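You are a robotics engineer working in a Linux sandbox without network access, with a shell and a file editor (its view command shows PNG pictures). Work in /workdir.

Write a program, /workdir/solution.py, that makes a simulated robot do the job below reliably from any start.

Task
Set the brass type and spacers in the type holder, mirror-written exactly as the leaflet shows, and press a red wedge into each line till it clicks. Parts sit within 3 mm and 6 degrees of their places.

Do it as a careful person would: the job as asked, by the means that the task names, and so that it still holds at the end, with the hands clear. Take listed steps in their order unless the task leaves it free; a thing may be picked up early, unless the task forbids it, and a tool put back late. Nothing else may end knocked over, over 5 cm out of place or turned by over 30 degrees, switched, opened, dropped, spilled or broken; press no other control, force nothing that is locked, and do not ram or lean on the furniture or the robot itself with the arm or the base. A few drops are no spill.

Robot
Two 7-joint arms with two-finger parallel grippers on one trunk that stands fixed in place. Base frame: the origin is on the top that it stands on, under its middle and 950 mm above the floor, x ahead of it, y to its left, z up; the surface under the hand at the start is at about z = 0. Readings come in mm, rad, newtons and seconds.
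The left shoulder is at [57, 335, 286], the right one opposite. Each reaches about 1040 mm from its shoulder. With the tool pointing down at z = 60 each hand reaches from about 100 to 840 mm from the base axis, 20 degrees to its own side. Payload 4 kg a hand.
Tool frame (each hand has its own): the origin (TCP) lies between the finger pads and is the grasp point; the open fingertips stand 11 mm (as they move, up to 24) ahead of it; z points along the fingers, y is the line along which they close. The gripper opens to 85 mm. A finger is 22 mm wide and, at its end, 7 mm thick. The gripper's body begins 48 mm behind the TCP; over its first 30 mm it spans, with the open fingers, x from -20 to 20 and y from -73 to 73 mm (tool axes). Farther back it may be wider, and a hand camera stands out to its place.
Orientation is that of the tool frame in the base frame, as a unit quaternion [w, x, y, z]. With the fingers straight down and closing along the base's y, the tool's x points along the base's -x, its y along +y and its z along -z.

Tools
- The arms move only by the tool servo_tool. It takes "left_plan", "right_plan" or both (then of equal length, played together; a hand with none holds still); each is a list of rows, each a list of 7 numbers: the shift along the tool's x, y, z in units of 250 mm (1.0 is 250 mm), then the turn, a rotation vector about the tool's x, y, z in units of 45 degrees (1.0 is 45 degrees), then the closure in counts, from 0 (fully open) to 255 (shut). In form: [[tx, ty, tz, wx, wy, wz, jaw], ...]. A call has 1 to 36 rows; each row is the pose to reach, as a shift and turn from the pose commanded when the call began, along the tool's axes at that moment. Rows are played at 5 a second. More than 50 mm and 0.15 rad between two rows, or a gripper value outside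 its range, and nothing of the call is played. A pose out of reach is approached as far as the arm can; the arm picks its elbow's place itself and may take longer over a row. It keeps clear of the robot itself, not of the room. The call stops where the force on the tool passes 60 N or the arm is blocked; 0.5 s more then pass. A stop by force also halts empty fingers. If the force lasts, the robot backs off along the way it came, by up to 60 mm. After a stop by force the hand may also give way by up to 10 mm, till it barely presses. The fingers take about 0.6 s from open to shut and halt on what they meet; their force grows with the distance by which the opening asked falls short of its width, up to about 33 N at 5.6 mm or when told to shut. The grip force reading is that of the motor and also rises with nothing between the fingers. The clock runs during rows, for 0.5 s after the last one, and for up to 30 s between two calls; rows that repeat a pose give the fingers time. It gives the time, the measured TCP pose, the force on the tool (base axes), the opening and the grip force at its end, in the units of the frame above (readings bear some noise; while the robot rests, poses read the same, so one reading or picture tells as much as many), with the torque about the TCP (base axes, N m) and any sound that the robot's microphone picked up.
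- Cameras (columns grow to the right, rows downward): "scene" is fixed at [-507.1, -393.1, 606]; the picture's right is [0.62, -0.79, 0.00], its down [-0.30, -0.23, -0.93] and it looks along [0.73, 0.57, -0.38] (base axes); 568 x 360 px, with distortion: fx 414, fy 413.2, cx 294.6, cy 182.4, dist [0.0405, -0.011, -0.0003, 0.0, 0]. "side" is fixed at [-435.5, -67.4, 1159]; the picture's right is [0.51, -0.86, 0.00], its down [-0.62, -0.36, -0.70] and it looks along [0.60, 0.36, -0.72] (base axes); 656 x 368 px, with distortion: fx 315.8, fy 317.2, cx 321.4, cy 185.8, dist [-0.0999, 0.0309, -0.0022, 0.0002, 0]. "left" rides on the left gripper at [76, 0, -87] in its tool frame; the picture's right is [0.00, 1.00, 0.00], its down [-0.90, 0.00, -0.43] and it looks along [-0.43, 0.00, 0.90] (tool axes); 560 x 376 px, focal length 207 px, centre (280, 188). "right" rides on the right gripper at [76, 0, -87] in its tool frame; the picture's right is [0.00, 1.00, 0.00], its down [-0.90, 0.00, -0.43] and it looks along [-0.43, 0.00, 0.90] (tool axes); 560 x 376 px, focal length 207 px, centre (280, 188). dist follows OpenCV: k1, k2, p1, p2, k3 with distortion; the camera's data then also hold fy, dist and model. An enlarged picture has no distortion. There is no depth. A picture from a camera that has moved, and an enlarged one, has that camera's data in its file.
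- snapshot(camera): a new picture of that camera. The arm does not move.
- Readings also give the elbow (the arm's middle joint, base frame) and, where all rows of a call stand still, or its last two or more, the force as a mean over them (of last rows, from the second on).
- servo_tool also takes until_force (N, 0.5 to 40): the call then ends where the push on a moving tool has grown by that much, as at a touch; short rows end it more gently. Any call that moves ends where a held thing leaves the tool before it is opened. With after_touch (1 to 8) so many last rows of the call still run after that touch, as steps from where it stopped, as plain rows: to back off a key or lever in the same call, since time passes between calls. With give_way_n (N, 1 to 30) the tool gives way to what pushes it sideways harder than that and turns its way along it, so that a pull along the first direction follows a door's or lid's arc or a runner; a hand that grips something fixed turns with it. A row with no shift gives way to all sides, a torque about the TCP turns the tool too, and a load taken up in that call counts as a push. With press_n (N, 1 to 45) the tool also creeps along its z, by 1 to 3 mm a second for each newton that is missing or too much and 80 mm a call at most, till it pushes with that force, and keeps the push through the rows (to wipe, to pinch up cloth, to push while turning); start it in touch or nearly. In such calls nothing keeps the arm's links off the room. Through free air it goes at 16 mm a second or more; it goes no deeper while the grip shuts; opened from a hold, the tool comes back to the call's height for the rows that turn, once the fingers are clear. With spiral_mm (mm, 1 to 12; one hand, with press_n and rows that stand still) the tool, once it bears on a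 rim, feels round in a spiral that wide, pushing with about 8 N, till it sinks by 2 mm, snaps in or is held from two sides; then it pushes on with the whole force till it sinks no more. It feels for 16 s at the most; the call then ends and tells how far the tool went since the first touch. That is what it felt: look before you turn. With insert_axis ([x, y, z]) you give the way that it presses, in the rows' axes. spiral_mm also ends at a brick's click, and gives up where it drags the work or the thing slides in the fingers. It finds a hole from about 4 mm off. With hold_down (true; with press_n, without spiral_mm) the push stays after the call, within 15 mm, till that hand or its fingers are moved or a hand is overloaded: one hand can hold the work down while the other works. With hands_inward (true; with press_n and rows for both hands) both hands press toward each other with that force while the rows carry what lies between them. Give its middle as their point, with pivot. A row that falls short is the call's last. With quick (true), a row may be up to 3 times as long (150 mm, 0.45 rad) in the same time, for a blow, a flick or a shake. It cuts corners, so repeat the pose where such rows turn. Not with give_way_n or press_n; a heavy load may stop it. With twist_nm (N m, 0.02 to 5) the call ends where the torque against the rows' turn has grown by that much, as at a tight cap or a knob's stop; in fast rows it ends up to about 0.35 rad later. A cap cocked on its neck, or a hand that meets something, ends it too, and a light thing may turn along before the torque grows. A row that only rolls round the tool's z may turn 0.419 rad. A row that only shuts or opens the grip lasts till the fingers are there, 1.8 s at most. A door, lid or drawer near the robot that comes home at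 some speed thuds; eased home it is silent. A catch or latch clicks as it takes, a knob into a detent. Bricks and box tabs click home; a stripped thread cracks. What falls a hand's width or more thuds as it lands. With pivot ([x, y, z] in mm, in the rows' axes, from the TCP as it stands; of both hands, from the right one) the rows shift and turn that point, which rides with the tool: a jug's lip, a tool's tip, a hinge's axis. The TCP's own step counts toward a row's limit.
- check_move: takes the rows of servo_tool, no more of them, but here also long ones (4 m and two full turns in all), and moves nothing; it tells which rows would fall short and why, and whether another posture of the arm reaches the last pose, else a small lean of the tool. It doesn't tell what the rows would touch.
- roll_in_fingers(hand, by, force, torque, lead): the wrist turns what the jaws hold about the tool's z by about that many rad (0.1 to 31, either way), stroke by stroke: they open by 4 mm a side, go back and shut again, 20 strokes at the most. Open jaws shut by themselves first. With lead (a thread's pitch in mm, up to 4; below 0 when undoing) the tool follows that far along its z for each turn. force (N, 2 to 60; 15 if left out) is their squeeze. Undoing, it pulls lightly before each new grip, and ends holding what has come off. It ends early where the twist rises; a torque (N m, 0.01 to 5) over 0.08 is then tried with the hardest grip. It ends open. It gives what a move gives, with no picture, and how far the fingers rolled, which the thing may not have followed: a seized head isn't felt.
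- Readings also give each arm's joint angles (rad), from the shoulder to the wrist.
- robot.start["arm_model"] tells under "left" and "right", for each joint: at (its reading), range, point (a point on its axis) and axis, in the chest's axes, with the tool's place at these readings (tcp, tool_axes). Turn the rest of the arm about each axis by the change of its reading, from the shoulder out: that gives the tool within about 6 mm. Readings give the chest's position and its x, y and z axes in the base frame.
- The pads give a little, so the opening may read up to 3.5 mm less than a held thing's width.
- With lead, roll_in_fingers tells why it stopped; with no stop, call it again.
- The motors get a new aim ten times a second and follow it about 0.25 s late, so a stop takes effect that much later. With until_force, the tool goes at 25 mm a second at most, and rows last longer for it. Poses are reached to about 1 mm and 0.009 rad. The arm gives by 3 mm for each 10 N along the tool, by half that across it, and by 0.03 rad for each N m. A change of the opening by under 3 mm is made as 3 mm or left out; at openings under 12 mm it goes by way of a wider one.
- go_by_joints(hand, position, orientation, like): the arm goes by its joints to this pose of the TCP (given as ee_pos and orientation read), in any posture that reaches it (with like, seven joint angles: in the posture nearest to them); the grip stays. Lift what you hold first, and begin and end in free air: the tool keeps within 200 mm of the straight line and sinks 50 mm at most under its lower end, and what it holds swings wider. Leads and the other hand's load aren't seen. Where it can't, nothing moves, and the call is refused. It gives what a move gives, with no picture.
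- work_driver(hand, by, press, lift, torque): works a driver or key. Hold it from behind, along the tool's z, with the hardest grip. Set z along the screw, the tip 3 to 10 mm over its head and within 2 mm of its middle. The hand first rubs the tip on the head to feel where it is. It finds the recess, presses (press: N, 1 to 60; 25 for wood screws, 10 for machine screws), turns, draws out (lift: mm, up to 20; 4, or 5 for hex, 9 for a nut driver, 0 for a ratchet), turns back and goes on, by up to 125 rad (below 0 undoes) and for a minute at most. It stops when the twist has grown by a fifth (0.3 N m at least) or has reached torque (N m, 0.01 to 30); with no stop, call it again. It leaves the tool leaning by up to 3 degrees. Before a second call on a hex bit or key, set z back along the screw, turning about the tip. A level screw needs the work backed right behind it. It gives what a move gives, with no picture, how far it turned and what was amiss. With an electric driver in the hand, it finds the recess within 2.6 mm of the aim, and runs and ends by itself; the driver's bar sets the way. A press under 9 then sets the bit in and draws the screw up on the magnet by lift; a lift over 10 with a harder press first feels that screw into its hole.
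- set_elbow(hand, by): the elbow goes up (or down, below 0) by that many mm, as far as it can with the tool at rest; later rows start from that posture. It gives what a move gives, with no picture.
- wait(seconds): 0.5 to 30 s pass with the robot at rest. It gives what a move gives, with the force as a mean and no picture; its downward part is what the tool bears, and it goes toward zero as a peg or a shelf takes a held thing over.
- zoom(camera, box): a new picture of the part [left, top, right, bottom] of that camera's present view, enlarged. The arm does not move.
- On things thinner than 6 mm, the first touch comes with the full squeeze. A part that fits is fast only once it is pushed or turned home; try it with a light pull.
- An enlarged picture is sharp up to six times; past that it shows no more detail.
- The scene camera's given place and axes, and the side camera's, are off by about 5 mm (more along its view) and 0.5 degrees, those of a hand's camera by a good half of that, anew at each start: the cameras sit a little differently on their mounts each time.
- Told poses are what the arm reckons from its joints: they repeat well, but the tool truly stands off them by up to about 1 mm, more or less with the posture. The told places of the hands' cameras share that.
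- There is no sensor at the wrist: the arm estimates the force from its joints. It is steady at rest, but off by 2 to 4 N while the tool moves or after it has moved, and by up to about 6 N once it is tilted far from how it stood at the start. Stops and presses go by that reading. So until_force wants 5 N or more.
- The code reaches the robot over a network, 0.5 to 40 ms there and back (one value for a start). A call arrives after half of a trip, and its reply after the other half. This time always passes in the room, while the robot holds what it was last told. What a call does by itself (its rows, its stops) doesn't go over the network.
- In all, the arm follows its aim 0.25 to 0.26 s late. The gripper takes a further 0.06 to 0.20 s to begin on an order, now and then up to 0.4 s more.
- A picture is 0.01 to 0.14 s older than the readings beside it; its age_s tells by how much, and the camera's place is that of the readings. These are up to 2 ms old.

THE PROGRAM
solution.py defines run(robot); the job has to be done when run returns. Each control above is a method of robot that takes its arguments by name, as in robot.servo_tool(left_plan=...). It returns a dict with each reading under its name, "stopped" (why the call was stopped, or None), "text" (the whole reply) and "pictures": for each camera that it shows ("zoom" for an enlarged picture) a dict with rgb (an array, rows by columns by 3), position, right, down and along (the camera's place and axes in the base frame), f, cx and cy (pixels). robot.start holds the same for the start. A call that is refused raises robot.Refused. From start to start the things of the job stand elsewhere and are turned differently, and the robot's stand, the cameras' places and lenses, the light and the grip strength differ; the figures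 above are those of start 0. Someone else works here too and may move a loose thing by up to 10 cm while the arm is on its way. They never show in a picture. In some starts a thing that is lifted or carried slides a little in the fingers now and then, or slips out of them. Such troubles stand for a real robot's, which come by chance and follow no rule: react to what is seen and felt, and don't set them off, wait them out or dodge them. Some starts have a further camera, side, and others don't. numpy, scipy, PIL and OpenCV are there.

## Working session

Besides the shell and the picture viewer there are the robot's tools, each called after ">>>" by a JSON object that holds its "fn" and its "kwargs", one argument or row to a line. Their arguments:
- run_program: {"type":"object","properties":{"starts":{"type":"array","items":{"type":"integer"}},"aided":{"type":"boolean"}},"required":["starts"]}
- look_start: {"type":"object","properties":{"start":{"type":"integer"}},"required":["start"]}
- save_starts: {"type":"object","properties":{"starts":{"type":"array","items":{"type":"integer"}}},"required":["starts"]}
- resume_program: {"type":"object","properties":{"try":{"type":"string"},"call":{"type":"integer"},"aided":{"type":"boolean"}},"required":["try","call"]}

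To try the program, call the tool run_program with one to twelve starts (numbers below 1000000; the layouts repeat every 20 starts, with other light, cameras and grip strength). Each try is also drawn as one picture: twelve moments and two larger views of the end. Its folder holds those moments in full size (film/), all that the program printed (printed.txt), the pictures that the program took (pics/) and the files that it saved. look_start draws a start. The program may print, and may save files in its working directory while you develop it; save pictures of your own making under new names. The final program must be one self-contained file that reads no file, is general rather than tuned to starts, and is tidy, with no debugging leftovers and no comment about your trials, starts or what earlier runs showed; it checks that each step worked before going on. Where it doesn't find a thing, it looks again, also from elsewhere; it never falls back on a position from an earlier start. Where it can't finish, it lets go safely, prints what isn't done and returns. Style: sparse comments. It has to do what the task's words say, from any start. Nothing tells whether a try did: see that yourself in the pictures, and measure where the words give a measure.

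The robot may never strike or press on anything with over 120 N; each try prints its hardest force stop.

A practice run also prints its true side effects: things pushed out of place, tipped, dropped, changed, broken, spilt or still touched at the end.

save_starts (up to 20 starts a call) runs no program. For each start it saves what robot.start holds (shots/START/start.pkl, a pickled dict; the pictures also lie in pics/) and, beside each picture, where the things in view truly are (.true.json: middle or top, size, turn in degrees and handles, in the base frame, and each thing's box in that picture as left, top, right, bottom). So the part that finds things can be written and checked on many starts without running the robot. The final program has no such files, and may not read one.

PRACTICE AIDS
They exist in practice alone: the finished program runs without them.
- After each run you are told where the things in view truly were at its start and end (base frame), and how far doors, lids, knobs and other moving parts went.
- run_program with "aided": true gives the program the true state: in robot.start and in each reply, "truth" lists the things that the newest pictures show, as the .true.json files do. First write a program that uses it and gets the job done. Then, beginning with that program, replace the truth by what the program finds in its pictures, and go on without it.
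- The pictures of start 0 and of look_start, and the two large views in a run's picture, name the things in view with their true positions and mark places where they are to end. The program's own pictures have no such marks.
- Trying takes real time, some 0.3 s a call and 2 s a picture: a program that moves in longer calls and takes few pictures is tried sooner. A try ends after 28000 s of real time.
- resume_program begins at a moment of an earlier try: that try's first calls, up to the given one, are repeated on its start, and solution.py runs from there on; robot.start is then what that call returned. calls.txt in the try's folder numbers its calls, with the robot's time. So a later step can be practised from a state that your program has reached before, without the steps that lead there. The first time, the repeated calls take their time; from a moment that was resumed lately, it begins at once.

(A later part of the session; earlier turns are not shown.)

View /workdir/o1.png

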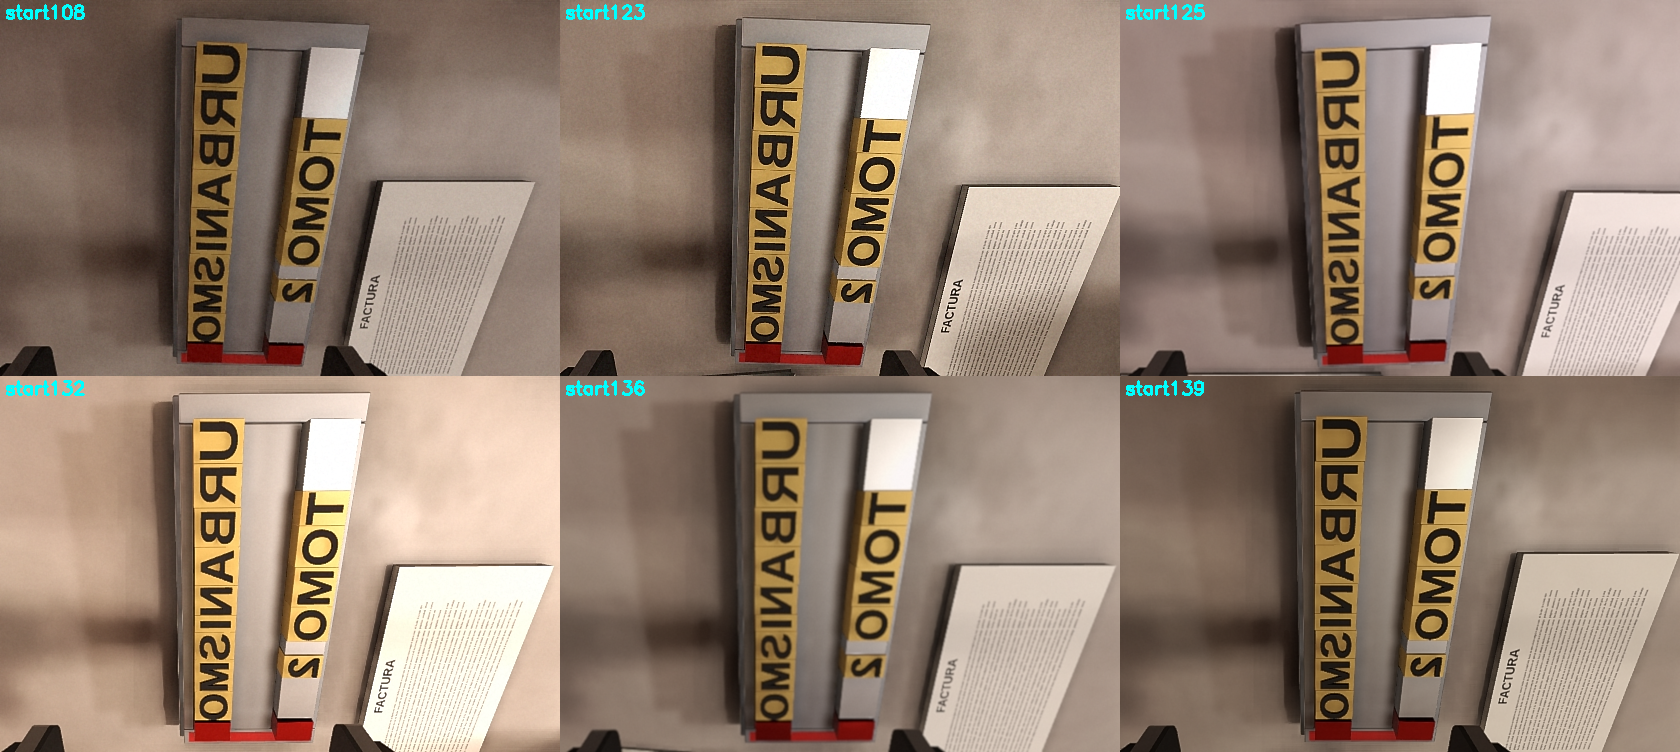

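View /workdir/o2.png

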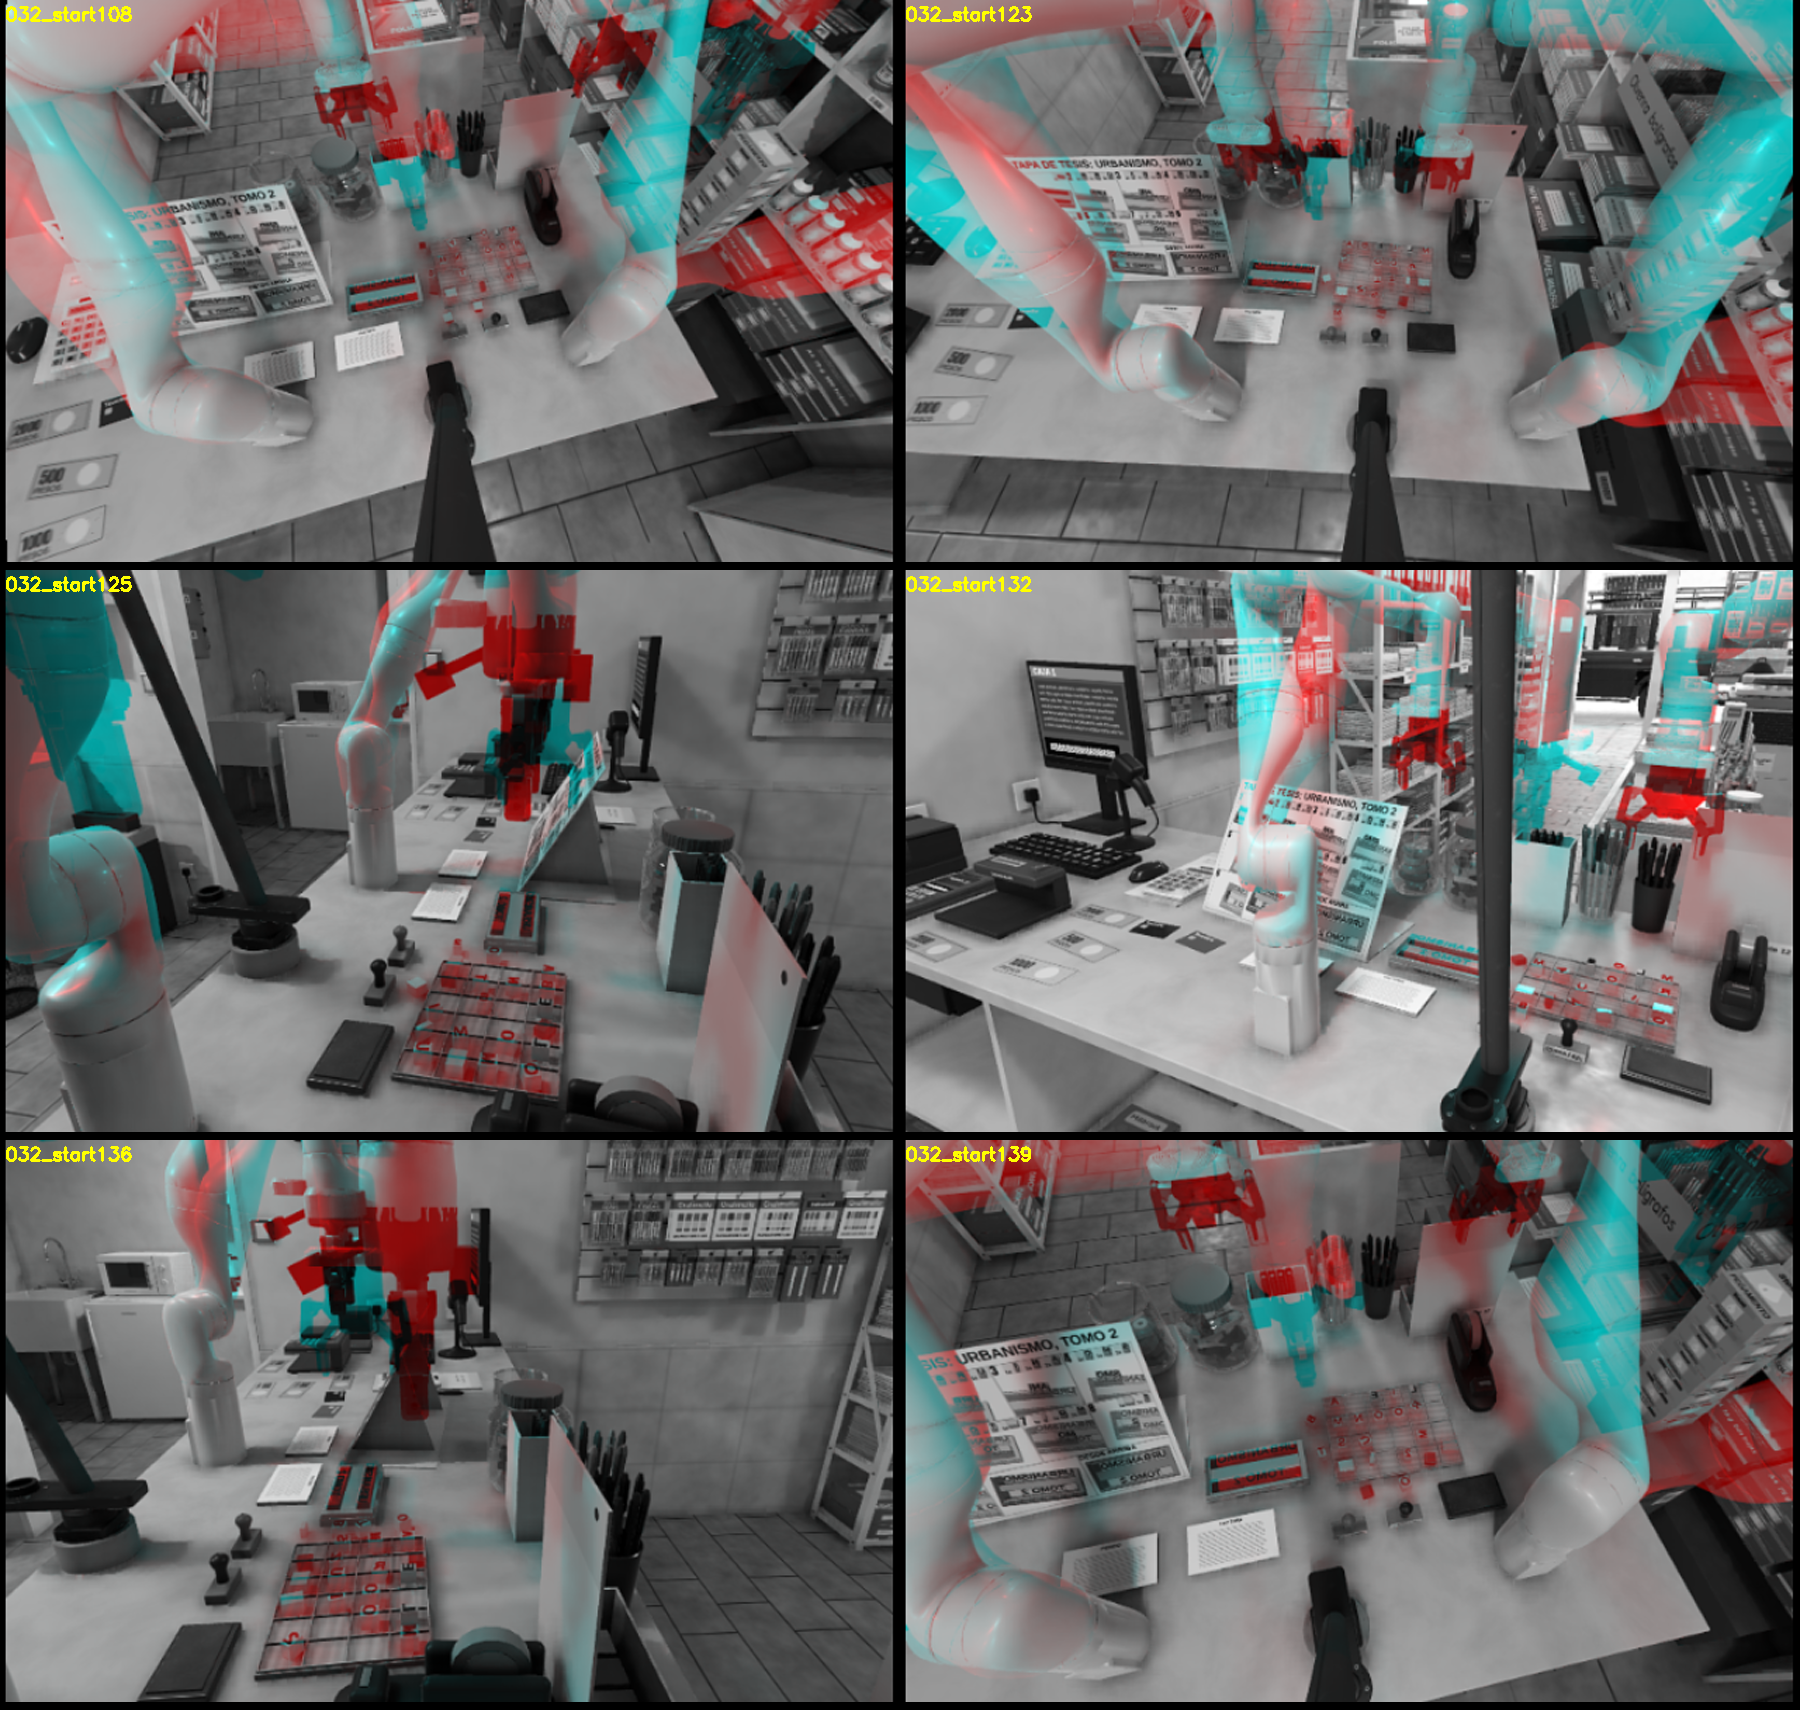

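>>> {"fn": "run_program", "kwargs": {
  "starts": [141,144,150,153,155,158]
}}

```text
start 141: the program ran to its end; ended at 951 s after 601 calls; force stops 0; side effects: none; picture: runs/033_start141/film.png
truly, at the start (base frame, mm): type holder middle [300.0, 190.0, 13.0], turned -90.0 degrees; brass letter u middle [321.0, -132.0, 21.0], turned 94.0 degrees; brass letter r middle [364.0, -172.0, 21.0], turned -88.0 degrees; brass letter b middle [364.0, 26.0, 21.0], turned -95.0 degrees; brass letter a middle [410.0, -6.0, 21.0], turned 33.0 degrees; brass letter n middle [262.0, -21.0, 21.0], turned 77.0 degrees; brass letter i middle [409.0, -91.0, 21.0], turned -88.0 degrees; brass letter s middle [208.0, -63.0, 11.0], turned 91.0 degrees; brass letter m middle [411.0, -170.0, 21.0], turned -88.0 degrees; brass letter o middle [276.0, -134.0, 21.0], turned -172.0 degrees; wide spacer middle [317.0, -173.0, 19.0], turned -88.0 degrees; brass letter t middle [313.0, -13.0, 21.0], turned -88.0 degrees; brass letter o middle [362.0, -92.0, 21.0], turned -88.0 degrees; brass letter m middle [269.0, 73.0, 12.0], turned -10.0 degrees; brass letter o middle [371.0, -20.0, 21.0], turned -94.0 degrees; thin spacer middle [227.0, 80.0, 10.0], turned 31.0 degrees
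truly, at the end (base frame, mm): type holder middle [300.0, 190.0, 13.0], turned -90.0 degrees; brass letter u middle [324.0, 118.0, 28.0], turned -90.0 degrees; brass letter r middle [324.0, 134.0, 28.0], turned -90.0 degrees; brass letter b middle [324.0, 151.0, 28.0], turned -90.0 degrees; brass letter a middle [324.0, 169.0, 28.0], turned -90.0 degrees; brass letter n middle [324.0, 185.0, 28.0], turned 90.0 degrees; brass letter i middle [324.0, 197.0, 28.0], turned -90.0 degrees; brass letter s middle [324.0, 210.0, 28.0], turned -90.0 degrees; brass letter m middle [324.0, 227.0, 28.0], turned -90.0 degrees; brass letter o middle [276.0, 160.0, 28.0], turned 90.0 degrees; wide spacer middle [276.0, 123.0, 26.0], turned -90.0 degrees; brass letter t middle [276.0, 144.0, 28.0], turned -90.0 degrees; brass letter o middle [276.0, 198.0, 28.0], turned -90.0 degrees; brass letter m middle [276.0, 179.0, 28.0], turned -90.0 degrees; brass letter o middle [324.0, 246.0, 28.0], turned -90.0 degrees; thin spacer middle [276.0, 211.0, 26.0], turned -90.0 degrees
Trying again: the S slipped out of the fingers.
Trying again: the wedge is not where it was seen.
Both lines are set and their wedges have clicked.

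start 144: the program ran to its end; ended at 917 s after 554 calls; force stops 0; side effects: none; picture: runs/033_start144/film.png
truly, at the start (base frame, mm): type holder middle [301.0, 95.0, 13.0], turned -86.0 degrees; brass letter u middle [300.0, -69.0, 21.0], turned 39.0 degrees; brass letter r middle [348.0, -265.0, 21.0], turned -90.0 degrees; brass letter b middle [310.0, -28.0, 12.0], turned 148.0 degrees; brass letter a middle [353.0, -140.0, 21.0], turned -137.0 degrees; brass letter n middle [348.0, -105.0, 21.0], turned -90.0 degrees; brass letter i middle [309.0, -152.0, 21.0], turned -107.0 degrees; brass letter s middle [196.0, -124.0, 11.0], turned 100.0 degrees; brass letter m middle [395.0, -265.0, 21.0], turned -90.0 degrees; brass letter o middle [206.0, -55.0, 9.0], turned 156.0 degrees; wide spacer middle [301.0, -265.0, 19.0], turned -90.0 degrees; brass letter t middle [350.0, -184.0, 21.0], turned -47.0 degrees; brass letter o middle [253.0, -25.0, 12.0], turned 90.0 degrees; brass letter m middle [349.0, -65.0, 21.0], turned -90.0 degrees; brass letter o middle [348.0, -225.0, 21.0], turned -90.0 degrees; thin spacer middle [301.0, -225.0, 19.0], turned -90.0 degrees
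truly, at the end (base frame, mm): type holder middle [301.0, 95.0, 13.0], turned -86.0 degrees; brass letter u middle [330.0, 25.0, 28.0], turned -86.0 degrees; brass letter r middle [329.0, 41.0, 28.0], turned -86.0 degrees; brass letter b middle [328.0, 58.0, 28.0], turned -86.0 degrees; brass letter a middle [326.0, 76.0, 28.0], turned -86.0 degrees; brass letter n middle [325.0, 92.0, 28.0], turned -86.0 degrees; brass letter i middle [324.0, 104.0, 28.0], turned -86.0 degrees; brass letter s middle [323.0, 116.0, 28.0], turned -86.0 degrees; brass letter m middle [322.0, 134.0, 28.0], turned -86.0 degrees; brass letter o middle [276.0, 101.0, 28.0], turned -86.0 degrees; wide spacer middle [273.0, 145.0, 26.0], turned -86.0 degrees; brass letter t middle [280.0, 47.0, 28.0], turned -86.0 degrees; brass letter o middle [279.0, 63.0, 28.0], turned 94.0 degrees; brass letter m middle [278.0, 82.0, 28.0], turned -86.0 degrees; brass letter o middle [320.0, 153.0, 28.0], turned -86.0 degrees; thin spacer middle [275.0, 114.0, 26.0], turned -86.0 degrees
Trying again: the O slipped out of the fingers.
Both lines are set and their wedges have clicked.

start 150: the program ran to its end; ended at 975 s after 602 calls; force stops 0; side effects: none; picture: runs/033_start150/film.png
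truly, at the start (base frame, mm): type holder middle [350.0, 140.0, 13.0], turned -90.0 degrees; brass letter u middle [392.0, -52.0, 21.0], turned -25.0 degrees; brass letter r middle [398.0, -215.0, 21.0], turned -90.0 degrees; brass letter b middle [445.0, -55.0, 21.0], turned -90.0 degrees; brass letter a middle [264.0, -117.0, 12.0], turned 8.0 degrees; brass letter n middle [416.0, 23.0, 12.0], turned -60.0 degrees; brass letter i middle [445.0, -135.0, 21.0], turned -90.0 degrees; brass letter s middle [351.0, -15.0, 21.0], turned -90.0 degrees; brass letter m middle [445.0, -215.0, 21.0], turned -90.0 degrees; brass letter o middle [453.0, 30.0, 12.0], turned -1.0 degrees; wide spacer middle [296.0, -219.0, 19.0], turned -101.0 degrees; brass letter t middle [358.0, -169.0, 21.0], turned -147.0 degrees; brass letter o middle [247.0, -52.0, 9.0], turned -153.0 degrees; brass letter m middle [398.0, -15.0, 21.0], turned -90.0 degrees; brass letter o middle [346.0, -46.0, 21.0], turned 90.0 degrees; thin spacer middle [350.0, -127.0, 19.0], turned -9.0 degrees
truly, at the end (base frame, mm): type holder middle [350.0, 140.0, 13.0], turned -90.0 degrees; brass letter u middle [374.0, 68.0, 28.0], turned -90.0 degrees; brass letter r middle [374.0, 84.0, 28.0], turned -90.0 degrees; brass letter b middle [374.0, 101.0, 28.0], turned -90.0 degrees; brass letter a middle [374.0, 119.0, 28.0], turned -90.0 degrees; brass letter n middle [374.0, 135.0, 28.0], turned -90.0 degrees; brass letter i middle [374.0, 147.0, 28.0], turned -90.0 degrees; brass letter s middle [374.0, 160.0, 28.0], turned -90.0 degrees; brass letter m middle [374.0, 177.0, 28.0], turned -90.0 degrees; brass letter o middle [326.0, 110.0, 28.0], turned -90.0 degrees; wide spacer middle [326.0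, 73.0, 26.0], turned -90.0 degrees; brass letter t middle [326.0, 94.0, 28.0], turned -90.0 degrees; brass letter o middle [326.0, 148.0, 28.0], turned -90.0 degrees; brass letter m middle [326.0, 129.0, 28.0], turned -90.0 degrees; brass letter o middle [374.0, 196.0, 28.0], turned 90.0 degrees; thin spacer middle [326.0, 161.0, 26.0], turned -90.0 degrees
Trying again: the S slipped out of the fingers.
Both lines are set and their wedges have clicked.

start 153: the program ran to its end; ended at 885 s after 588 calls; force stops 0; side effects: none; picture: runs/033_start153/film.png
truly, at the start (base frame, mm): type holder middle [303.0, 191.0, 13.0], turned -89.0 degrees; brass letter u middle [254.0, -24.0, 21.0], turned 104.0 degrees; brass letter r middle [344.0, -61.0, 21.0], turned -88.0 degrees; brass letter b middle [297.0, -87.0, 21.0], turned -92.0 degrees; brass letter a middle [356.0, 78.0, 11.0], turned -2.0 degrees; brass letter n middle [339.0, -10.0, 21.0], turned -89.0 degrees; brass letter i middle [396.0, -24.0, 21.0], turned -78.0 degrees; brass letter s middle [301.0, 25.0, 21.0], turned -90.0 degrees; brass letter m middle [396.0, -175.0, 21.0], turned -90.0 degrees; brass letter o middle [253.0, -173.0, 21.0], turned -24.0 degrees; wide spacer middle [302.0, -175.0, 19.0], turned -90.0 degrees; brass letter t middle [387.0, 20.0, 21.0], turned 156.0 degrees; brass letter o middle [349.0, -95.0, 21.0], turned -90.0 degrees; brass letter m middle [348.0, 25.0, 21.0], turned -90.0 degrees; brass letter o middle [250.0, -100.0, 21.0], turned 20.0 degrees; thin spacer middle [302.0, -135.0, 19.0], turned -90.0 degrees
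truly, at the end (base frame, mm): type holder middle [303.0, 191.0, 13.0], turned -89.0 degrees; brass letter u middle [328.0, 119.0, 28.0], turned -89.0 degrees; brass letter r middle [327.0, 136.0, 28.0], turned -89.0 degrees; brass letter b middle [327.0, 153.0, 28.0], turned -89.0 degrees; brass letter a middle [327.0, 170.0, 28.0], turned -89.0 degrees; brass letter n middle [327.0, 187.0, 28.0], turned -89.0 degrees; brass letter i middle [327.0, 199.0, 28.0], turned -89.0 degrees; brass letter s middle [327.0, 211.0, 28.0], turned -89.0 degrees; brass letter m middle [327.0, 229.0, 28.0], turned -89.0 degrees; brass letter o middle [326.0, 248.0, 28.0], turned -89.0 degrees; wide spacer middle [278.0, 243.0, 26.0], turned 91.0 degrees; brass letter t middle [279.0, 145.0, 28.0], turned -89.0 degrees; brass letter o middle [279.0, 199.0, 28.0], turned -89.0 degrees; brass letter m middle [279.0, 180.0, 28.0], turned -89.0 degrees; brass letter o middle [279.0, 161.0, 28.0], turned -89.0 degrees; thin spacer middle [279.0, 212.0, 26.0], turned -89.0 degrees
Trying again: the wedge is not where it was seen.
Both lines are set and their wedges have clicked.

start 155: the program ran to its end; ended at 649 s after 375 calls; force stops 0; side effects: none; picture: runs/033_start155/film.png
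truly, at the start (base frame, mm): type holder middle [350.0, 190.0, 13.0], turned -90.0 degrees; brass letter u middle [351.0, -45.0, 21.0], turned -90.0 degrees; brass letter r middle [398.0, -165.0, 21.0], turned -90.0 degrees; brass letter b middle [452.0, 29.0, 21.0], turned -45.0 degrees; brass letter a middle [393.0, 28.0, 21.0], turned 169.0 degrees; brass letter n middle [399.0, -5.0, 21.0], turned -90.0 degrees; brass letter i middle [400.0, 74.0, 12.0], turned 136.0 degrees; brass letter s middle [263.0, 12.0, 15.0], turned 73.0 degrees; brass letter m middle [295.0, -159.0, 21.0], turned 107.0 degrees; brass letter o middle [398.0, -45.0, 21.0], turned -90.0 degrees; wide spacer middle [351.0, -165.0, 19.0], turned -90.0 degrees; brass letter t middle [250.0, -56.0, 11.0], turned 62.0 degrees; brass letter o middle [398.0, -85.0, 21.0], turned -90.0 degrees; brass letter m middle [309.0, -5.0, 21.0], turned -87.0 degrees; brass letter o middle [399.0, -125.0, 21.0], turned -90.0 degrees; thin spacer middle [355.0, 44.0, 19.0], turned 119.0 degrees
truly, at the end (base frame, mm): type holder middle [350.0, 190.0, 13.0], turned -90.0 degrees; brass letter u middle [374.0, 118.0, 28.0], turned -90.0 degrees; brass letter r middle [374.0, 134.0, 28.0], turned -90.0 degrees; brass letter b middle [374.0, 152.0, 28.0], turned -90.0 degrees; brass letter a middle [374.0, 169.0, 28.0], turned -90.0 degrees; brass letter n middle [374.0, 185.0, 28.0], turned -90.0 degrees; brass letter i middle [374.0, 197.0, 28.0], turned 90.0 degrees; brass letter s middle [263.0, 12.0, 15.0], turned 73.0 degrees; brass letter m middle [295.0, -159.0, 21.0], turned 107.0 degrees; brass letter o middle [398.0, -45.0, 21.0], turned -90.0 degrees; wide spacer middle [351.0, -165.0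, 19.0], turned -90.0 degrees; brass letter t middle [250.0, -56.0, 11.0], turned 62.0 degrees; brass letter o middle [398.0, -85.0, 21.0], turned -90.0 degrees; brass letter m middle [309.0, -5.0, 21.0], turned -87.0 degrees; brass letter o middle [399.0, -125.0, 21.0], turned -90.0 degrees; thin spacer middle [355.0, 44.0, 19.0], turned 119.0 degrees
Not done: no S was found; line 1 still lacks S M O wedge; line 2 still lacks wide T O M O thin 2 wide wedge

start 158: the program ran to its end; ended at 935 s after 583 calls; force stops 0; side effects: none; picture: runs/033_start158/film.png
truly, at the start (base frame, mm): type holder middle [357.0, 145.0, 13.0], turned -84.0 degrees; brass letter u middle [354.0, -21.0, 21.0], turned -132.0 degrees; brass letter r middle [398.0, -215.0, 21.0], turned -90.0 degrees; brass letter b middle [309.0, -20.0, 21.0], turned -60.0 degrees; brass letter a middle [251.0, -2.0, 11.0], turned 90.0 degrees; brass letter n middle [399.0, -130.0, 21.0], turned 100.0 degrees; brass letter i middle [356.0, -167.0, 21.0], turned -121.0 degrees; brass letter s middle [406.0, -13.0, 21.0], turned 79.0 degrees; brass letter m middle [445.0, -215.0, 21.0], turned -90.0 degrees; brass letter o middle [456.0, -52.0, 21.0], turned -179.0 degrees; wide spacer middle [351.0, -215.0, 19.0], turned -90.0 degrees; brass letter t middle [350.0, 21.0, 12.0], turned 73.0 degrees; brass letter o middle [313.0, -92.0, 21.0], turned 61.0 degrees; brass letter m middle [274.0, 33.0, 12.0], turned -13.0 degrees; brass letter o middle [398.0, -175.0, 21.0], turned -90.0 degrees; thin spacer middle [309.0, -221.0, 19.0], turned -64.0 degrees
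truly, at the end (base frame, mm): type holder middle [357.0, 145.0, 13.0], turned -84.0 degrees; brass letter u middle [389.0, 76.0, 28.0], turned -84.0 degrees; brass letter r middle [387.0, 93.0, 28.0], turned -84.0 degrees; brass letter b middle [385.0, 110.0, 28.0], turned -84.0 degrees; brass letter a middle [383.0, 127.0, 28.0], turned -84.0 degrees; brass letter n middle [381.0, 143.0, 28.0], turned 96.0 degrees; brass letter i middle [380.0, 155.0, 28.0], turned 96.0 degrees; brass letter s middle [379.0, 168.0, 28.0], turned -84.0 degrees; brass letter m middle [377.0, 185.0, 28.0], turned -84.0 degrees; brass letter o middle [375.0, 204.0, 28.0], turned 97.0 degrees; wide spacer middle [340.0, 76.0, 26.0], turned -84.0 degrees; brass letter t middle [338.0, 97.0, 28.0], turned -84.0 degrees; brass letter o middle [332.0, 151.0, 28.0], turned 96.0 degrees; brass letter m middle [334.0, 132.0, 28.0], turned -84.0 degrees; brass letter o middle [336.0, 113.0, 28.0], turned -84.0 degrees; thin spacer middle [330.0, 164.0, 26.0], turned -84.0 degrees
Trying again: the A is not where it was seen.
Both lines are set and their wedges have clicked.
```

```bash
cd /workdir; d=runs/033_start155; ls $d; ls $d/pics | tr '\n' ' ' | cut -c1-3000; echo; head -5 $d/calls.txt | cut -c1-300; cat $(ls $d/pics/*zoom.json | head -1); ls -d runs/*start15 runs/*start35 runs/*start55 runs/*start75
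```

```text
calls.txt
film
film.png
pics
printed.txt
solution.py
000_left.json 000_left.png 000_right.json 000_right.png 000_scene.json 000_scene.png 000_side.json 000_side.png 006_zoom.json 006_zoom.png 009_zoom.json 009_zoom.png 011_zoom.json 011_zoom.png 014_zoom.json 014_zoom.png 016_zoom.json 016_zoom.png 019_zoom.json 019_zoom.png 021_zoom.json 021_zoom.png 024_zoom.json 024_zoom.png 026_zoom.json 026_zoom.png 031_zoom.json 031_zoom.png 034_zoom.json 034_zoom.png 036_zoom.json 036_zoom.png 038_zoom.json 038_zoom.png 041_zoom.json 041_zoom.png 043_zoom.json 043_zoom.png 045_zoom.json 045_zoom.png 047_zoom.json 047_zoom.png 050_zoom.json 050_zoom.png 052_zoom.json 052_zoom.png 054_zoom.json 054_zoom.png 056_zoom.json 056_zoom.png 059_zoom.json 059_zoom.png 061_zoom.json 061_zoom.png 063_zoom.json 063_zoom.png 065_zoom.json 065_zoom.png 068_zoom.json 068_zoom.png 070_zoom.json 070_zoom.png 072_zoom.json 072_zoom.png 074_zoom.json 074_zoom.png 077_zoom.json 077_zoom.png 084_zoom.json 084_zoom.png 090_zoom.json 090_zoom.png 093_zoom.json 093_zoom.png 100_zoom.json 100_zoom.png 106_zoom.json 106_zoom.png 109_zoom.json 109_zoom.png 115_zoom.json 115_zoom.png 122_zoom.json 122_zoom.png 125_zoom.json 125_zoom.png 131_zoom.json 131_zoom.png 138_zoom.json 138_zoom.png 140_zoom.json 140_zoom.png 147_zoom.json 147_zoom.png 154_zoom.json 154_zoom.png 156_zoom.json 156_zoom.png 163_zoom.json 163_zoom.png 169_zoom.json 169_zoom.png 172_zoom.json 172_zoom.png 174_zoom.json 174_zoom.png 177_zoom.json 177_zoom.png 179_zoom.json 179_zoom.png 182_zoom.json 182_zoom.png 184_zoom.json 184_zoom.png 186_zoom.json 186_zoom.png 188_zoom.json 188_zoom.png 191_zoom.json 191_zoom.png 194_zoom.json 194_zoom.png 197_zoom.json 197_zoom.png 199_zoom.json 199_zoom.png 201_zoom.json 201_zoom.png 204_zoom.json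 204_zoom.png 206_zoom.json 206_zoom.png 208_zoom.json 208_zoom.png 210_zoom.json 210_zoom.png 213_zoom.json 213_zoom.png 215_zoom.json 215_zoom.png 217_zoom.json 217_zoom.png 219_zoom.json 219_zoom.png 222_zoom.json 222_zoom.png 224_zoom.json 224_zoom.png 226_zoom.json 226_zoom.png 228_zoom.json 228_zoom.png 232_zoom.json 232_zoom.png 234_zoom.json 234_zoom.png 236_zoom.json 236_zoom.png 238_zoom.json 238_zoom.png 240_zoom.json 240_zoom.png 242_zoom.json 242_zoom.png 244_zoom.json 244_zoom.png 246_zoom.json 246_zoom.png 248_zoom.json 248_zoom.png 250_zoom.json 250_zoom.png 253_zoom.json 253_zoom.png 255_zoom.json 255_zoom.png 257_zoom.json 257_zoom.png 259_zoom.json 259_zoom.png 261_zoom.json 261_zoom.png 263_zoom.json 263_zoom.png 265_zoom.json 265_zoom.png 267_zoom.json 267_zoom.png 269_zoom.json 269_zoom.png 271_zoom.json 271_zoom.png 273_zoom.json 273_zoom.png 275_zoom.json 275_zoom.png 278_zoom.json 278_zoom.png 280_zoom.json 280_zoom.png 282_zoom.json 282_zoom.png 284_zoom.json 284_zoom.png 287_zoom.json 287_zoom.png 289_zoom.json 289_zoom.png 291_zoom.json 291_zoom.png 293_zoom.json 293_zoom.png 297_zoom.json 297_zoom.png 299_zoom.json 299_zoom.png 301_zoom.json 301_zoom.png 303_zoom.json 303_zoom.png 306_zoom.json 306_zoom.png

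1 1.1 s servo_tool
2 2.0 s servo_tool
3 5.9 s servo_tool
4 9.6 s servo_tool
5 9.6 s zoom
{"position": [329.5, 110.5, 440.6], "right": [-1.0, 0.0009, 0.0014], "down": [0.0014, 0.9035, 0.4286], "along": [-0.0009, 0.4286, -0.9035], "f": 338.5, "cx": 281.5, "cy": 307.3, "age_s": 0.039}runs/005_start15
runs/011_start15
runs/012_start35
runs/014_start55
runs/026_start75
```

View /workdir/runs/033_start155/film.png

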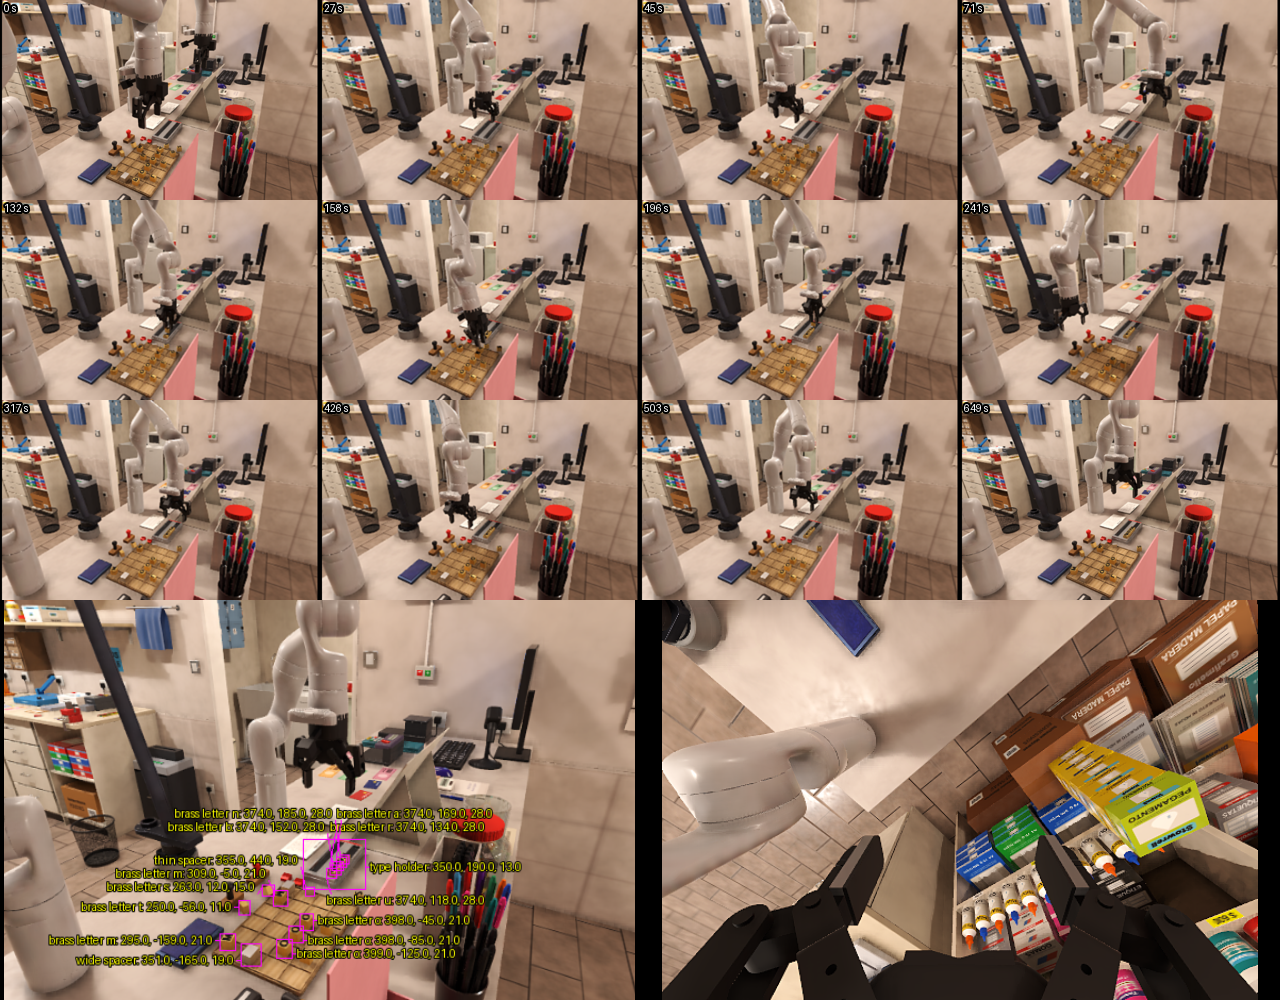

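```bash
cd /workdir && cat > t44.py <<'E'
from lib import *
import json
def pics(d):
    out={}
    for f in sorted(glob.glob(d+'/pics/*_zoom.png')):
        p=json.load(open(f[:-3]+'json')); p['rgb']=cv2.imread(f)[...,::-1].copy(); out[int(f.split('/')[-1].split('_')[0])]=p
    return out
def mk(p,mount=Pose(),balance=1.0):
    return unpack(dict(picture=p,mount=(mount.p,mount.R),balance=balance))
def load(d,hp,yaw):
    P=pics(d); ks=sorted(P)
    V=[mk(P[k]) for k in ks[1:9]]; holder=Piece(Holder(),Pose([*hp,0],about(EZ,yaw))); mount=calibrate(V,holder)
    rib=holder.pose(grid(np.arange(-70,70,2),np.arange(-8,9),Holder.TOP)); bal=125/np.mean([v.sample(v.rgb,rib) for v in V[:4]],(0,1,2))
    print(sp(mount),sp(holder.pose),holder.match,bal)
    return {k:mk(P[k],mount,bal) for k in ks},holder
if __name__=='__main__':
    V,holder=load('runs/033_start155',(350,190),-90); pickle.dump(({k:v.raw for k,v in V.items()},holder.pose.p,holder.pose.R),open('v155.pkl','wb'))
    spot=np.array([263,12,15.]); T=[]
    for k,v in V.items():
        c=v.pose.p+v.pose.R[:,2]*0; ray=v.pose.R@np.r_[(v.size/2-v.centre)/v.f,1]; hit=c+ray*(15-c[2])/ray[2]
        print(k,np.int32(c),np.int32(hit[:2]),'f',round(v.f),'SEES' if v.sees(spot) else '')
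        if v.sees(spot):
            u=v.pixels(spot); r=40/v.pixel_size(spot); M=np.array([[110/r,0,110-110/r*u[0]],[0,110/r,110-110/r*u[1]]])
            I=cv2.warpAffine(v.raw['picture']['rgb'][...,::-1].copy(),M,(220,220),flags=cv2.INTER_CUBIC); cv2.putText(I,str(k),(3,15),0,0.5,(255,255,0),1); T.append(I)
    while len(T)%8: T.append(0*T[0])
    cv2.imwrite('o.png',np.vstack([np.hstack(T[i:i+8]) for i in range(0,len(T),8)]))
E
python t44.py | tail -100; grep -h " S \|=== S" runs/014_start55/log.txt runs/012_start35/log.txt | cut -c1-200 | head -30
```

```text
188 [185 -44 219] [255 -60] f 961 
191 [113  17 204] [245 -54] f 1242 
194 [357  60 219] [299  30] f 902 SEES
197 [369 -17 219] [299  35] f 1236 SEES
199 [252 -29 219] [309  35] f 1242 SEES
201 [239  48 219] [310  31] f 957 SEES
204 [ 404 -139  219] [ 345 -169] f 898 
206 [ 416 -217  219] [ 346 -165] f 1234 
208 [ 299 -230  219] [ 356 -165] f 1243 
210 [ 286 -152  219] [ 357 -168] f 955 
213 [317  43 219] [259  12] f 894 SEES
215 [329 -35 219] [259  16] f 1234 SEES
217 [213 -48 219] [269  17] f 1242 SEES
219 [199  29 219] [270  13] f 961 SEES
222 [408  70 219] [349  39] f 889 
224 [421  -7 219] [350  43] f 1234 
226 [304 -21 219] [360  44] f 1242 
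228 [290  57 219] [361  40] f 948 
232 [336   4 278] [257  12] f 407 SEES
234 [349 -79 279] [254  26] f 515 SEES
236 [224 -93 279] [301  26] f 526 SEES
238 [210  -9 279] [310  11] f 415 SEES
240 [ 336 -155  279] [ 256 -147] f 407 
242 [ 350 -239  279] [ 254 -134] f 516 
244 [ 224 -253  280] [ 301 -133] f 527 
246 [ 210 -169  279] [ 309 -148] f 416 
248 [ 476 -154  279] [ 460 -147] f 408 
250 [ 490 -238  279] [ 455 -134] f 512 
253 [ 364 -252  279] [ 502 -133] f 526 
255 [ 350 -169  279] [ 512 -148] f 413 
257 [477   4 279] [460  12] f 408 
259 [491 -79 279] [455  25] f 514 
261 [364 -92 279] [503  26] f 523 
263 [350  -9 279] [512  11] f 413 
265 [477 136 280] [460 174] f 442 
267 [490  80 279] [455 185] f 513 
269 [365  66 279] [503 186] f 524 
271 [350 136 279] [512 175] f 439 
273 [316 136 225] [360 172] f 382 
275 [385 136 224] [340 173] f 382 
278 [297  56 220] [199  26] f 897 
280 [310 -21 219] [199  30] f 1228 
282 [193 -33 220] [206  31] f 1242 
284 [181  43 219] [208  27] f 954 
287 [297 -43 219] [199 -73] f 898 
289 [ 311 -121  219] [199 -68] f 1220 
291 [ 193 -133  219] [206 -68] f 1242 
293 [180 -56 220] [209 -72] f 958 
297 [337 136 279] [257 175] f 442 
299 [351  80 279] [253 185] f 514 
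301 [224  66 279] [301 186] f 525 
303 [210 136 279] [310 175] f 438 
306 [209 284 280] [317 273] f 396 
308 [336 283 279] [247 271] f 390 
311 [350 135 279] [255 293] f 569 
313 [224 137 279] [299 293] f 563 
317 [350 284 278] [516 277] f 415 
319 [475 269 279] [456 250] f 372 
322 [490 135 279] [456 293] f 567 
324 [364 136 279] [501 293] f 563 
326 [ 475 -270  278] [ 461 -262] f 406 
328 [ 480 -272  279] [ 459 -263] f 405 
330 [ 364 -283  279] [ 508 -263] f 413 
332 [ 350 -283  279] [ 513 -263] f 413 
334 [ 336 -270  279] [ 256 -262] f 408 
336 [ 350 -283  279] [ 251 -263] f 415 
338 [ 224 -283  279] [ 304 -263] f 414 
340 [ 210 -283  279] [ 309 -263] f 414 
343 [315 135 224] [361 173] f 384 
345 [386 135 224] [340 172] f 384 
349 [283 284 219] [360 320] f 979 
351 [399 268 219] [333 302] f 952 
354 [413 135 219] [344 344] f 1242 
356 [295 136 219] [351 344] f 1242 
359 [335   4 279] [257  12] f 407 SEES
361 [350 -79 279] [254  25] f 516 SEES
363 [224 -92 280] [301  26] f 527 SEES
365 [209  -9 280] [310  11] f 416 SEES
367 [ 336 -155  279] [ 256 -147] f 407 
369 [ 350 -238  279] [ 254 -134] f 513 
371 [ 224 -253  279] [ 301 -133] f 527 
374 [ 210 -169  279] [ 309 -149] f 412 
376 [ 476 -155  279] [ 460 -147] f 408 
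378 [ 490 -238  279] [ 455 -134] f 512 
380 [ 364 -253  279] [ 503 -133] f 525 
382 [ 350 -168  279] [ 512 -147] f 415 
384 [476   5 279] [461  12] f 408 
386 [490 -79 278] [456  26] f 512 
388 [364 -93 279] [504  26] f 524 
390 [350  -9 279] [513  12] f 415 
392 [476 136 279] [461 175] f 442 
394 [490  80 279] [456 186] f 512 
396 [364  67 279] [504 187] f 523 
398 [349 136 279] [512 175] f 441 
400 [315 135 224] [360 172] f 383 
402 [386 135 224] [339 172] f 383 
405 [298  55 220] [205  25] f 901 
407 [310 -21 219] [205  30] f 1238 
409 [193 -35 219] [213  30] f 1242 
411 [180  43 219] [216  27] f 962 SEES
[63 1000]   found S sc 143 m 0.70 at [263.8  11.9  14.2] up [ 0.  -0.5  0.9] lean 27 low -0.2 yaw 72
[63 1000]   found S sc 25 m 0.49 at [205.3 -69.1   8.1] up [ 1. -0.  0.] lean 2 low -0.2 yaw -88
[163 1396] ===== S
[163 1398] plan S 50.21 ('[0.   5.21 1.41] [-111.6  111.6   27.8]', 210, 24.5) [473.   205.    10.75] [  0.   0. -30.]
[165 1408] hover S sc 120 m 0.73 at [263.6  12.4  14.2] up [ 0.  -0.5  0.9] lean 27 low -0.2 yaw 72 shift [-0.21  0.51 -0.  ] 0.01
[175 1443] ===== S
[184 1463]   examined S sc 148 m 0.64 at [473.6 205.   10.4] up [-0.  0.  1.] lean 0 low -0.5 yaw -30 True
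[184 1463] plan S 3.46 ('[-4.45  0.    1.25] [180.   0.   0.]', 135, 29.0) None
[186 1473] hover S sc 174 m 0.81 at [473.  205.4  10.4] up [-0.  0.  1.] lean 0 low -0.5 yaw -30 shift [-0.62  0.38 -0.  ] -0.29
[198 1508] SET S 0.77 [ 0.04 -0.08 -0.  ] [-0.  -0.   0.2]
[198 1508] ===== S
[686 3958]   still S 0.56 [-0.11 -0.19 -0.01] [-0.  -0.   0.2]
[63 262]   found S sc 143 m 0.70 at [263.4  11.6  14.3] up [ 0.  -0.5  0.9] lean 27 low -0.1 yaw 72
[148 429] ===== S
[148 430] plan S 50.21 ('[0.   5.21 1.41] [-111.6  111.6   27.8]', 210, 24.5) [475.   205.    10.75] [  0.   0. -30.]
[150 434] hover S sc 118 m 0.72 at [263.2  11.9  14.3] up [ 0.  -0.5  0.9] lean 27 low -0.1 yaw 72 shift [-0.19  0.34 -0.  ] -0.30
[160 451] ===== S
[169 461]   examined S sc 171 m 0.71 at [475.4 205.2  11.1] up [-0.  0.  1.] lean 1 low 0.3 yaw -30 True
[169 461] plan S 3.46 ('[-4.45  0.    1.25] [180.   0.   0.]', 135, 29.0) None
[171 466] hover S sc 170 m 0.79 at [475.3 205.1  11.1] up [-0.  0.  1.] lean 1 low 0.3 yaw -30 shift [-0.08 -0.16 -0.  ] -0.32
[183 481] SET S 0.77 [-0.06  0.15 -0.  ] [ 0.   0.  -0.1]
[183 481] ===== S
```

View /workdir/o.png

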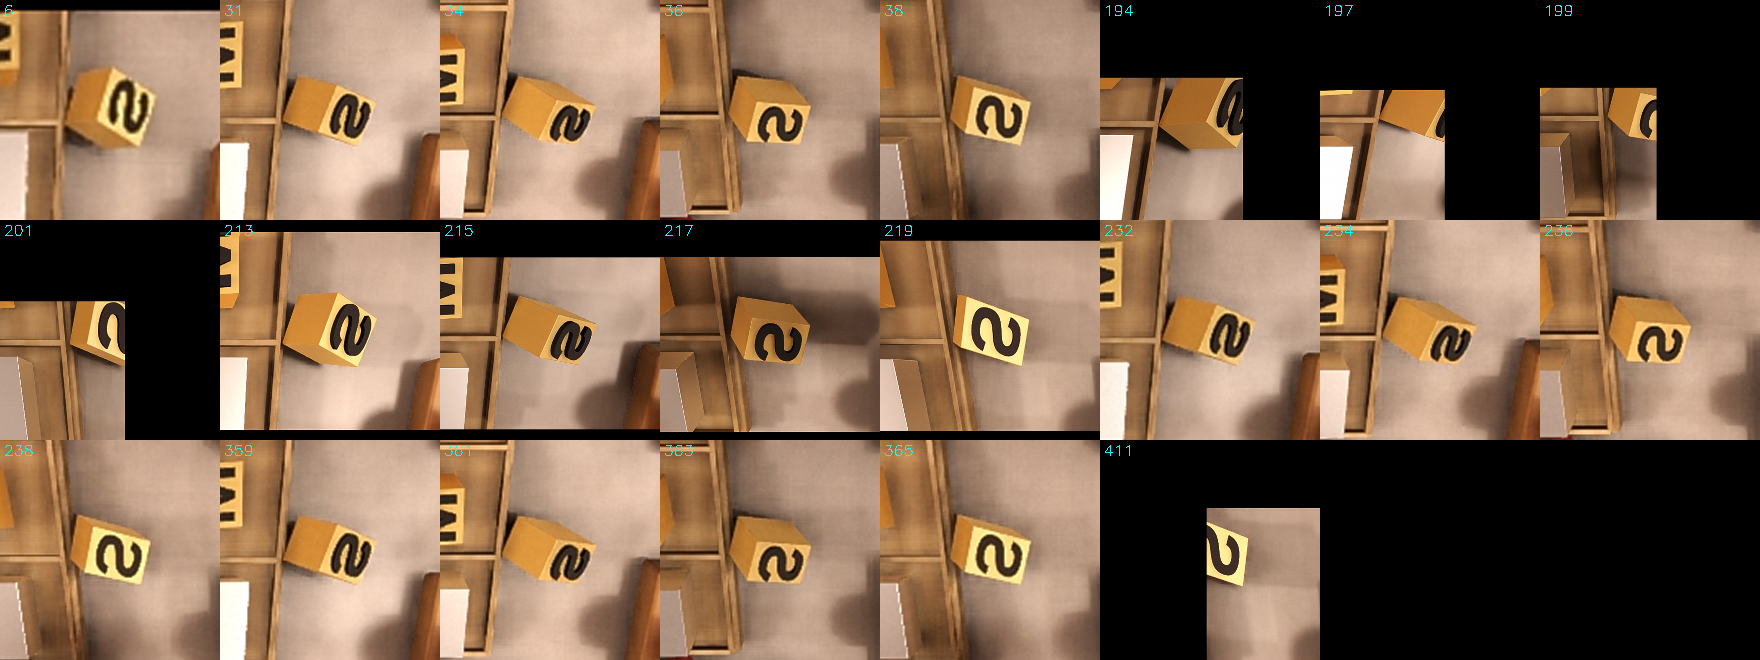

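```bash
cd /workdir && cat > t45.py <<'E'
from lib import *
import lib
raw,hp,hR=L('v155.pkl'); V={k:unpack(r) for k,r in raw.items()}; holder=Piece(Holder(),Pose(hp,hR)); spot=np.array([263,12,15.])
def trace(name):
    f=getattr(lib,name)
    def g(*a,**k):
        r=f(*a,**k)
        at=a[1].p if isinstance(a[1],Pose) else a[1]
        if np.linalg.norm(at[:2]-spot[:2])<25: print('  ',name,at,show(r) if r else None)
        return r
    setattr(lib,name,g)
trace('piece_under'); trace('tumbled_piece')
if __name__=='__main__':
  for ks in ([31,34,36,38],[232,234,236,238],[359,361,363,365]):
    views=[V[k] for k in ks]; print(ks)
    found,_=lib.find_pieces(views,hp[:2]+[-70,-165],np.array([112,90]),[holder],[],(),37)
    for p in found:
        if np.linalg.norm(p.pose.p[:2]-spot[:2])<25: print('found',show(p)); guess=p
    if ks[0]==31:
        print('near'); views=[V[k] for k in (213,215,217,219)]
        found,_=lib.find_pieces(views,guess.pose.p[:2],np.array([30,30]),[holder],[],[guess],37)
        for p in found: print('found',show(p))
E
python t45.py
```

```text
[31, 34, 36, 38]
   piece_under [268.58  11.94   7.5 ] None
   piece_under [268.81  10.39  13.5 ] None
   piece_under [263.06  10.79  18.  ] None
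   piece_under [270.38   8.41  19.5 ] None
   piece_under [259.21  13.81  22.5 ] None
   tumbled_piece [259.16  13.19  18.02] wide  sc   37 m 0.53 at [265.4  17.7  14.2] up [-0.  -0.5  0.9] lean 29 low 0.3 yaw 72
found wide  sc   37 m 0.53 at [265.4  17.7  14.2] up [-0.  -0.5  0.9] lean 29 low 0.3 yaw 72
near
   piece_under [267.62  11.05   9.  ] None
   piece_under [265.35  12.07  16.5 ] None
   piece_under [256.95  12.77  15.  ] None
   piece_under [259.41  12.98  21.  ] None
   piece_under [272.28   9.54  13.5 ] None
   tumbled_piece [265.35  17.67  14.17] wide  sc   34 m 0.51 at [265.2  17.6  14.5] up [0.  0.5 0.9] lean 29 low 0.6 yaw -108
   tumbled_piece [260.03  14.16  18.75] wide  sc   34 m 0.51 at [265.2  17.6  14.5] up [0.  0.5 0.9] lean 29 low 0.6 yaw -108
found wide  sc   34 m 0.51 at [265.2  17.6  14.5] up [0.  0.5 0.9] lean 29 low 0.6 yaw -108
found wide  sc   21 m 0.44 at [296.6  30.3  14.1] up [ 0.  -0.6  0.8] lean 37 low -0.9 yaw -92
[232, 234, 236, 238]
   piece_under [268.58  11.94   7.5 ] None
   piece_under [268.81  10.39  13.5 ] None
   piece_under [259.21  13.81  22.5 ] None
   piece_under [263.06  10.79  18.  ] None
   tumbled_piece [259.01  12.84  18.35] wide  sc   33 m 0.50 at [265.4  17.5  14.5] up [-0.  -0.5  0.9] lean 29 low 0.6 yaw 72
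found wide  sc   33 m 0.50 at [265.4  17.5  14.5] up [-0.  -0.5  0.9] lean 29 low 0.6 yaw 72
[359, 361, 363, 365]
   piece_under [262.84  10.13  18.  ] None
   piece_under [268.8   11.77   9.  ] None
   piece_under [270.16   7.75  21.  ] None
   piece_under [259.06  13.13  22.5 ] None
   piece_under [263.49  12.12  12.  ] None
   piece_under [269.48  10.18  15.  ] None
   tumbled_piece [258.46  12.33  18.08] wide  sc   32 m 0.50 at [265.3  17.4  14.4] up [0.  0.5 0.9] lean 29 low 0.5 yaw -108
found wide  sc   32 m 0.50 at [265.3  17.4  14.4] up [0.  0.5 0.9] lean 29 low 0.5 yaw -108
```

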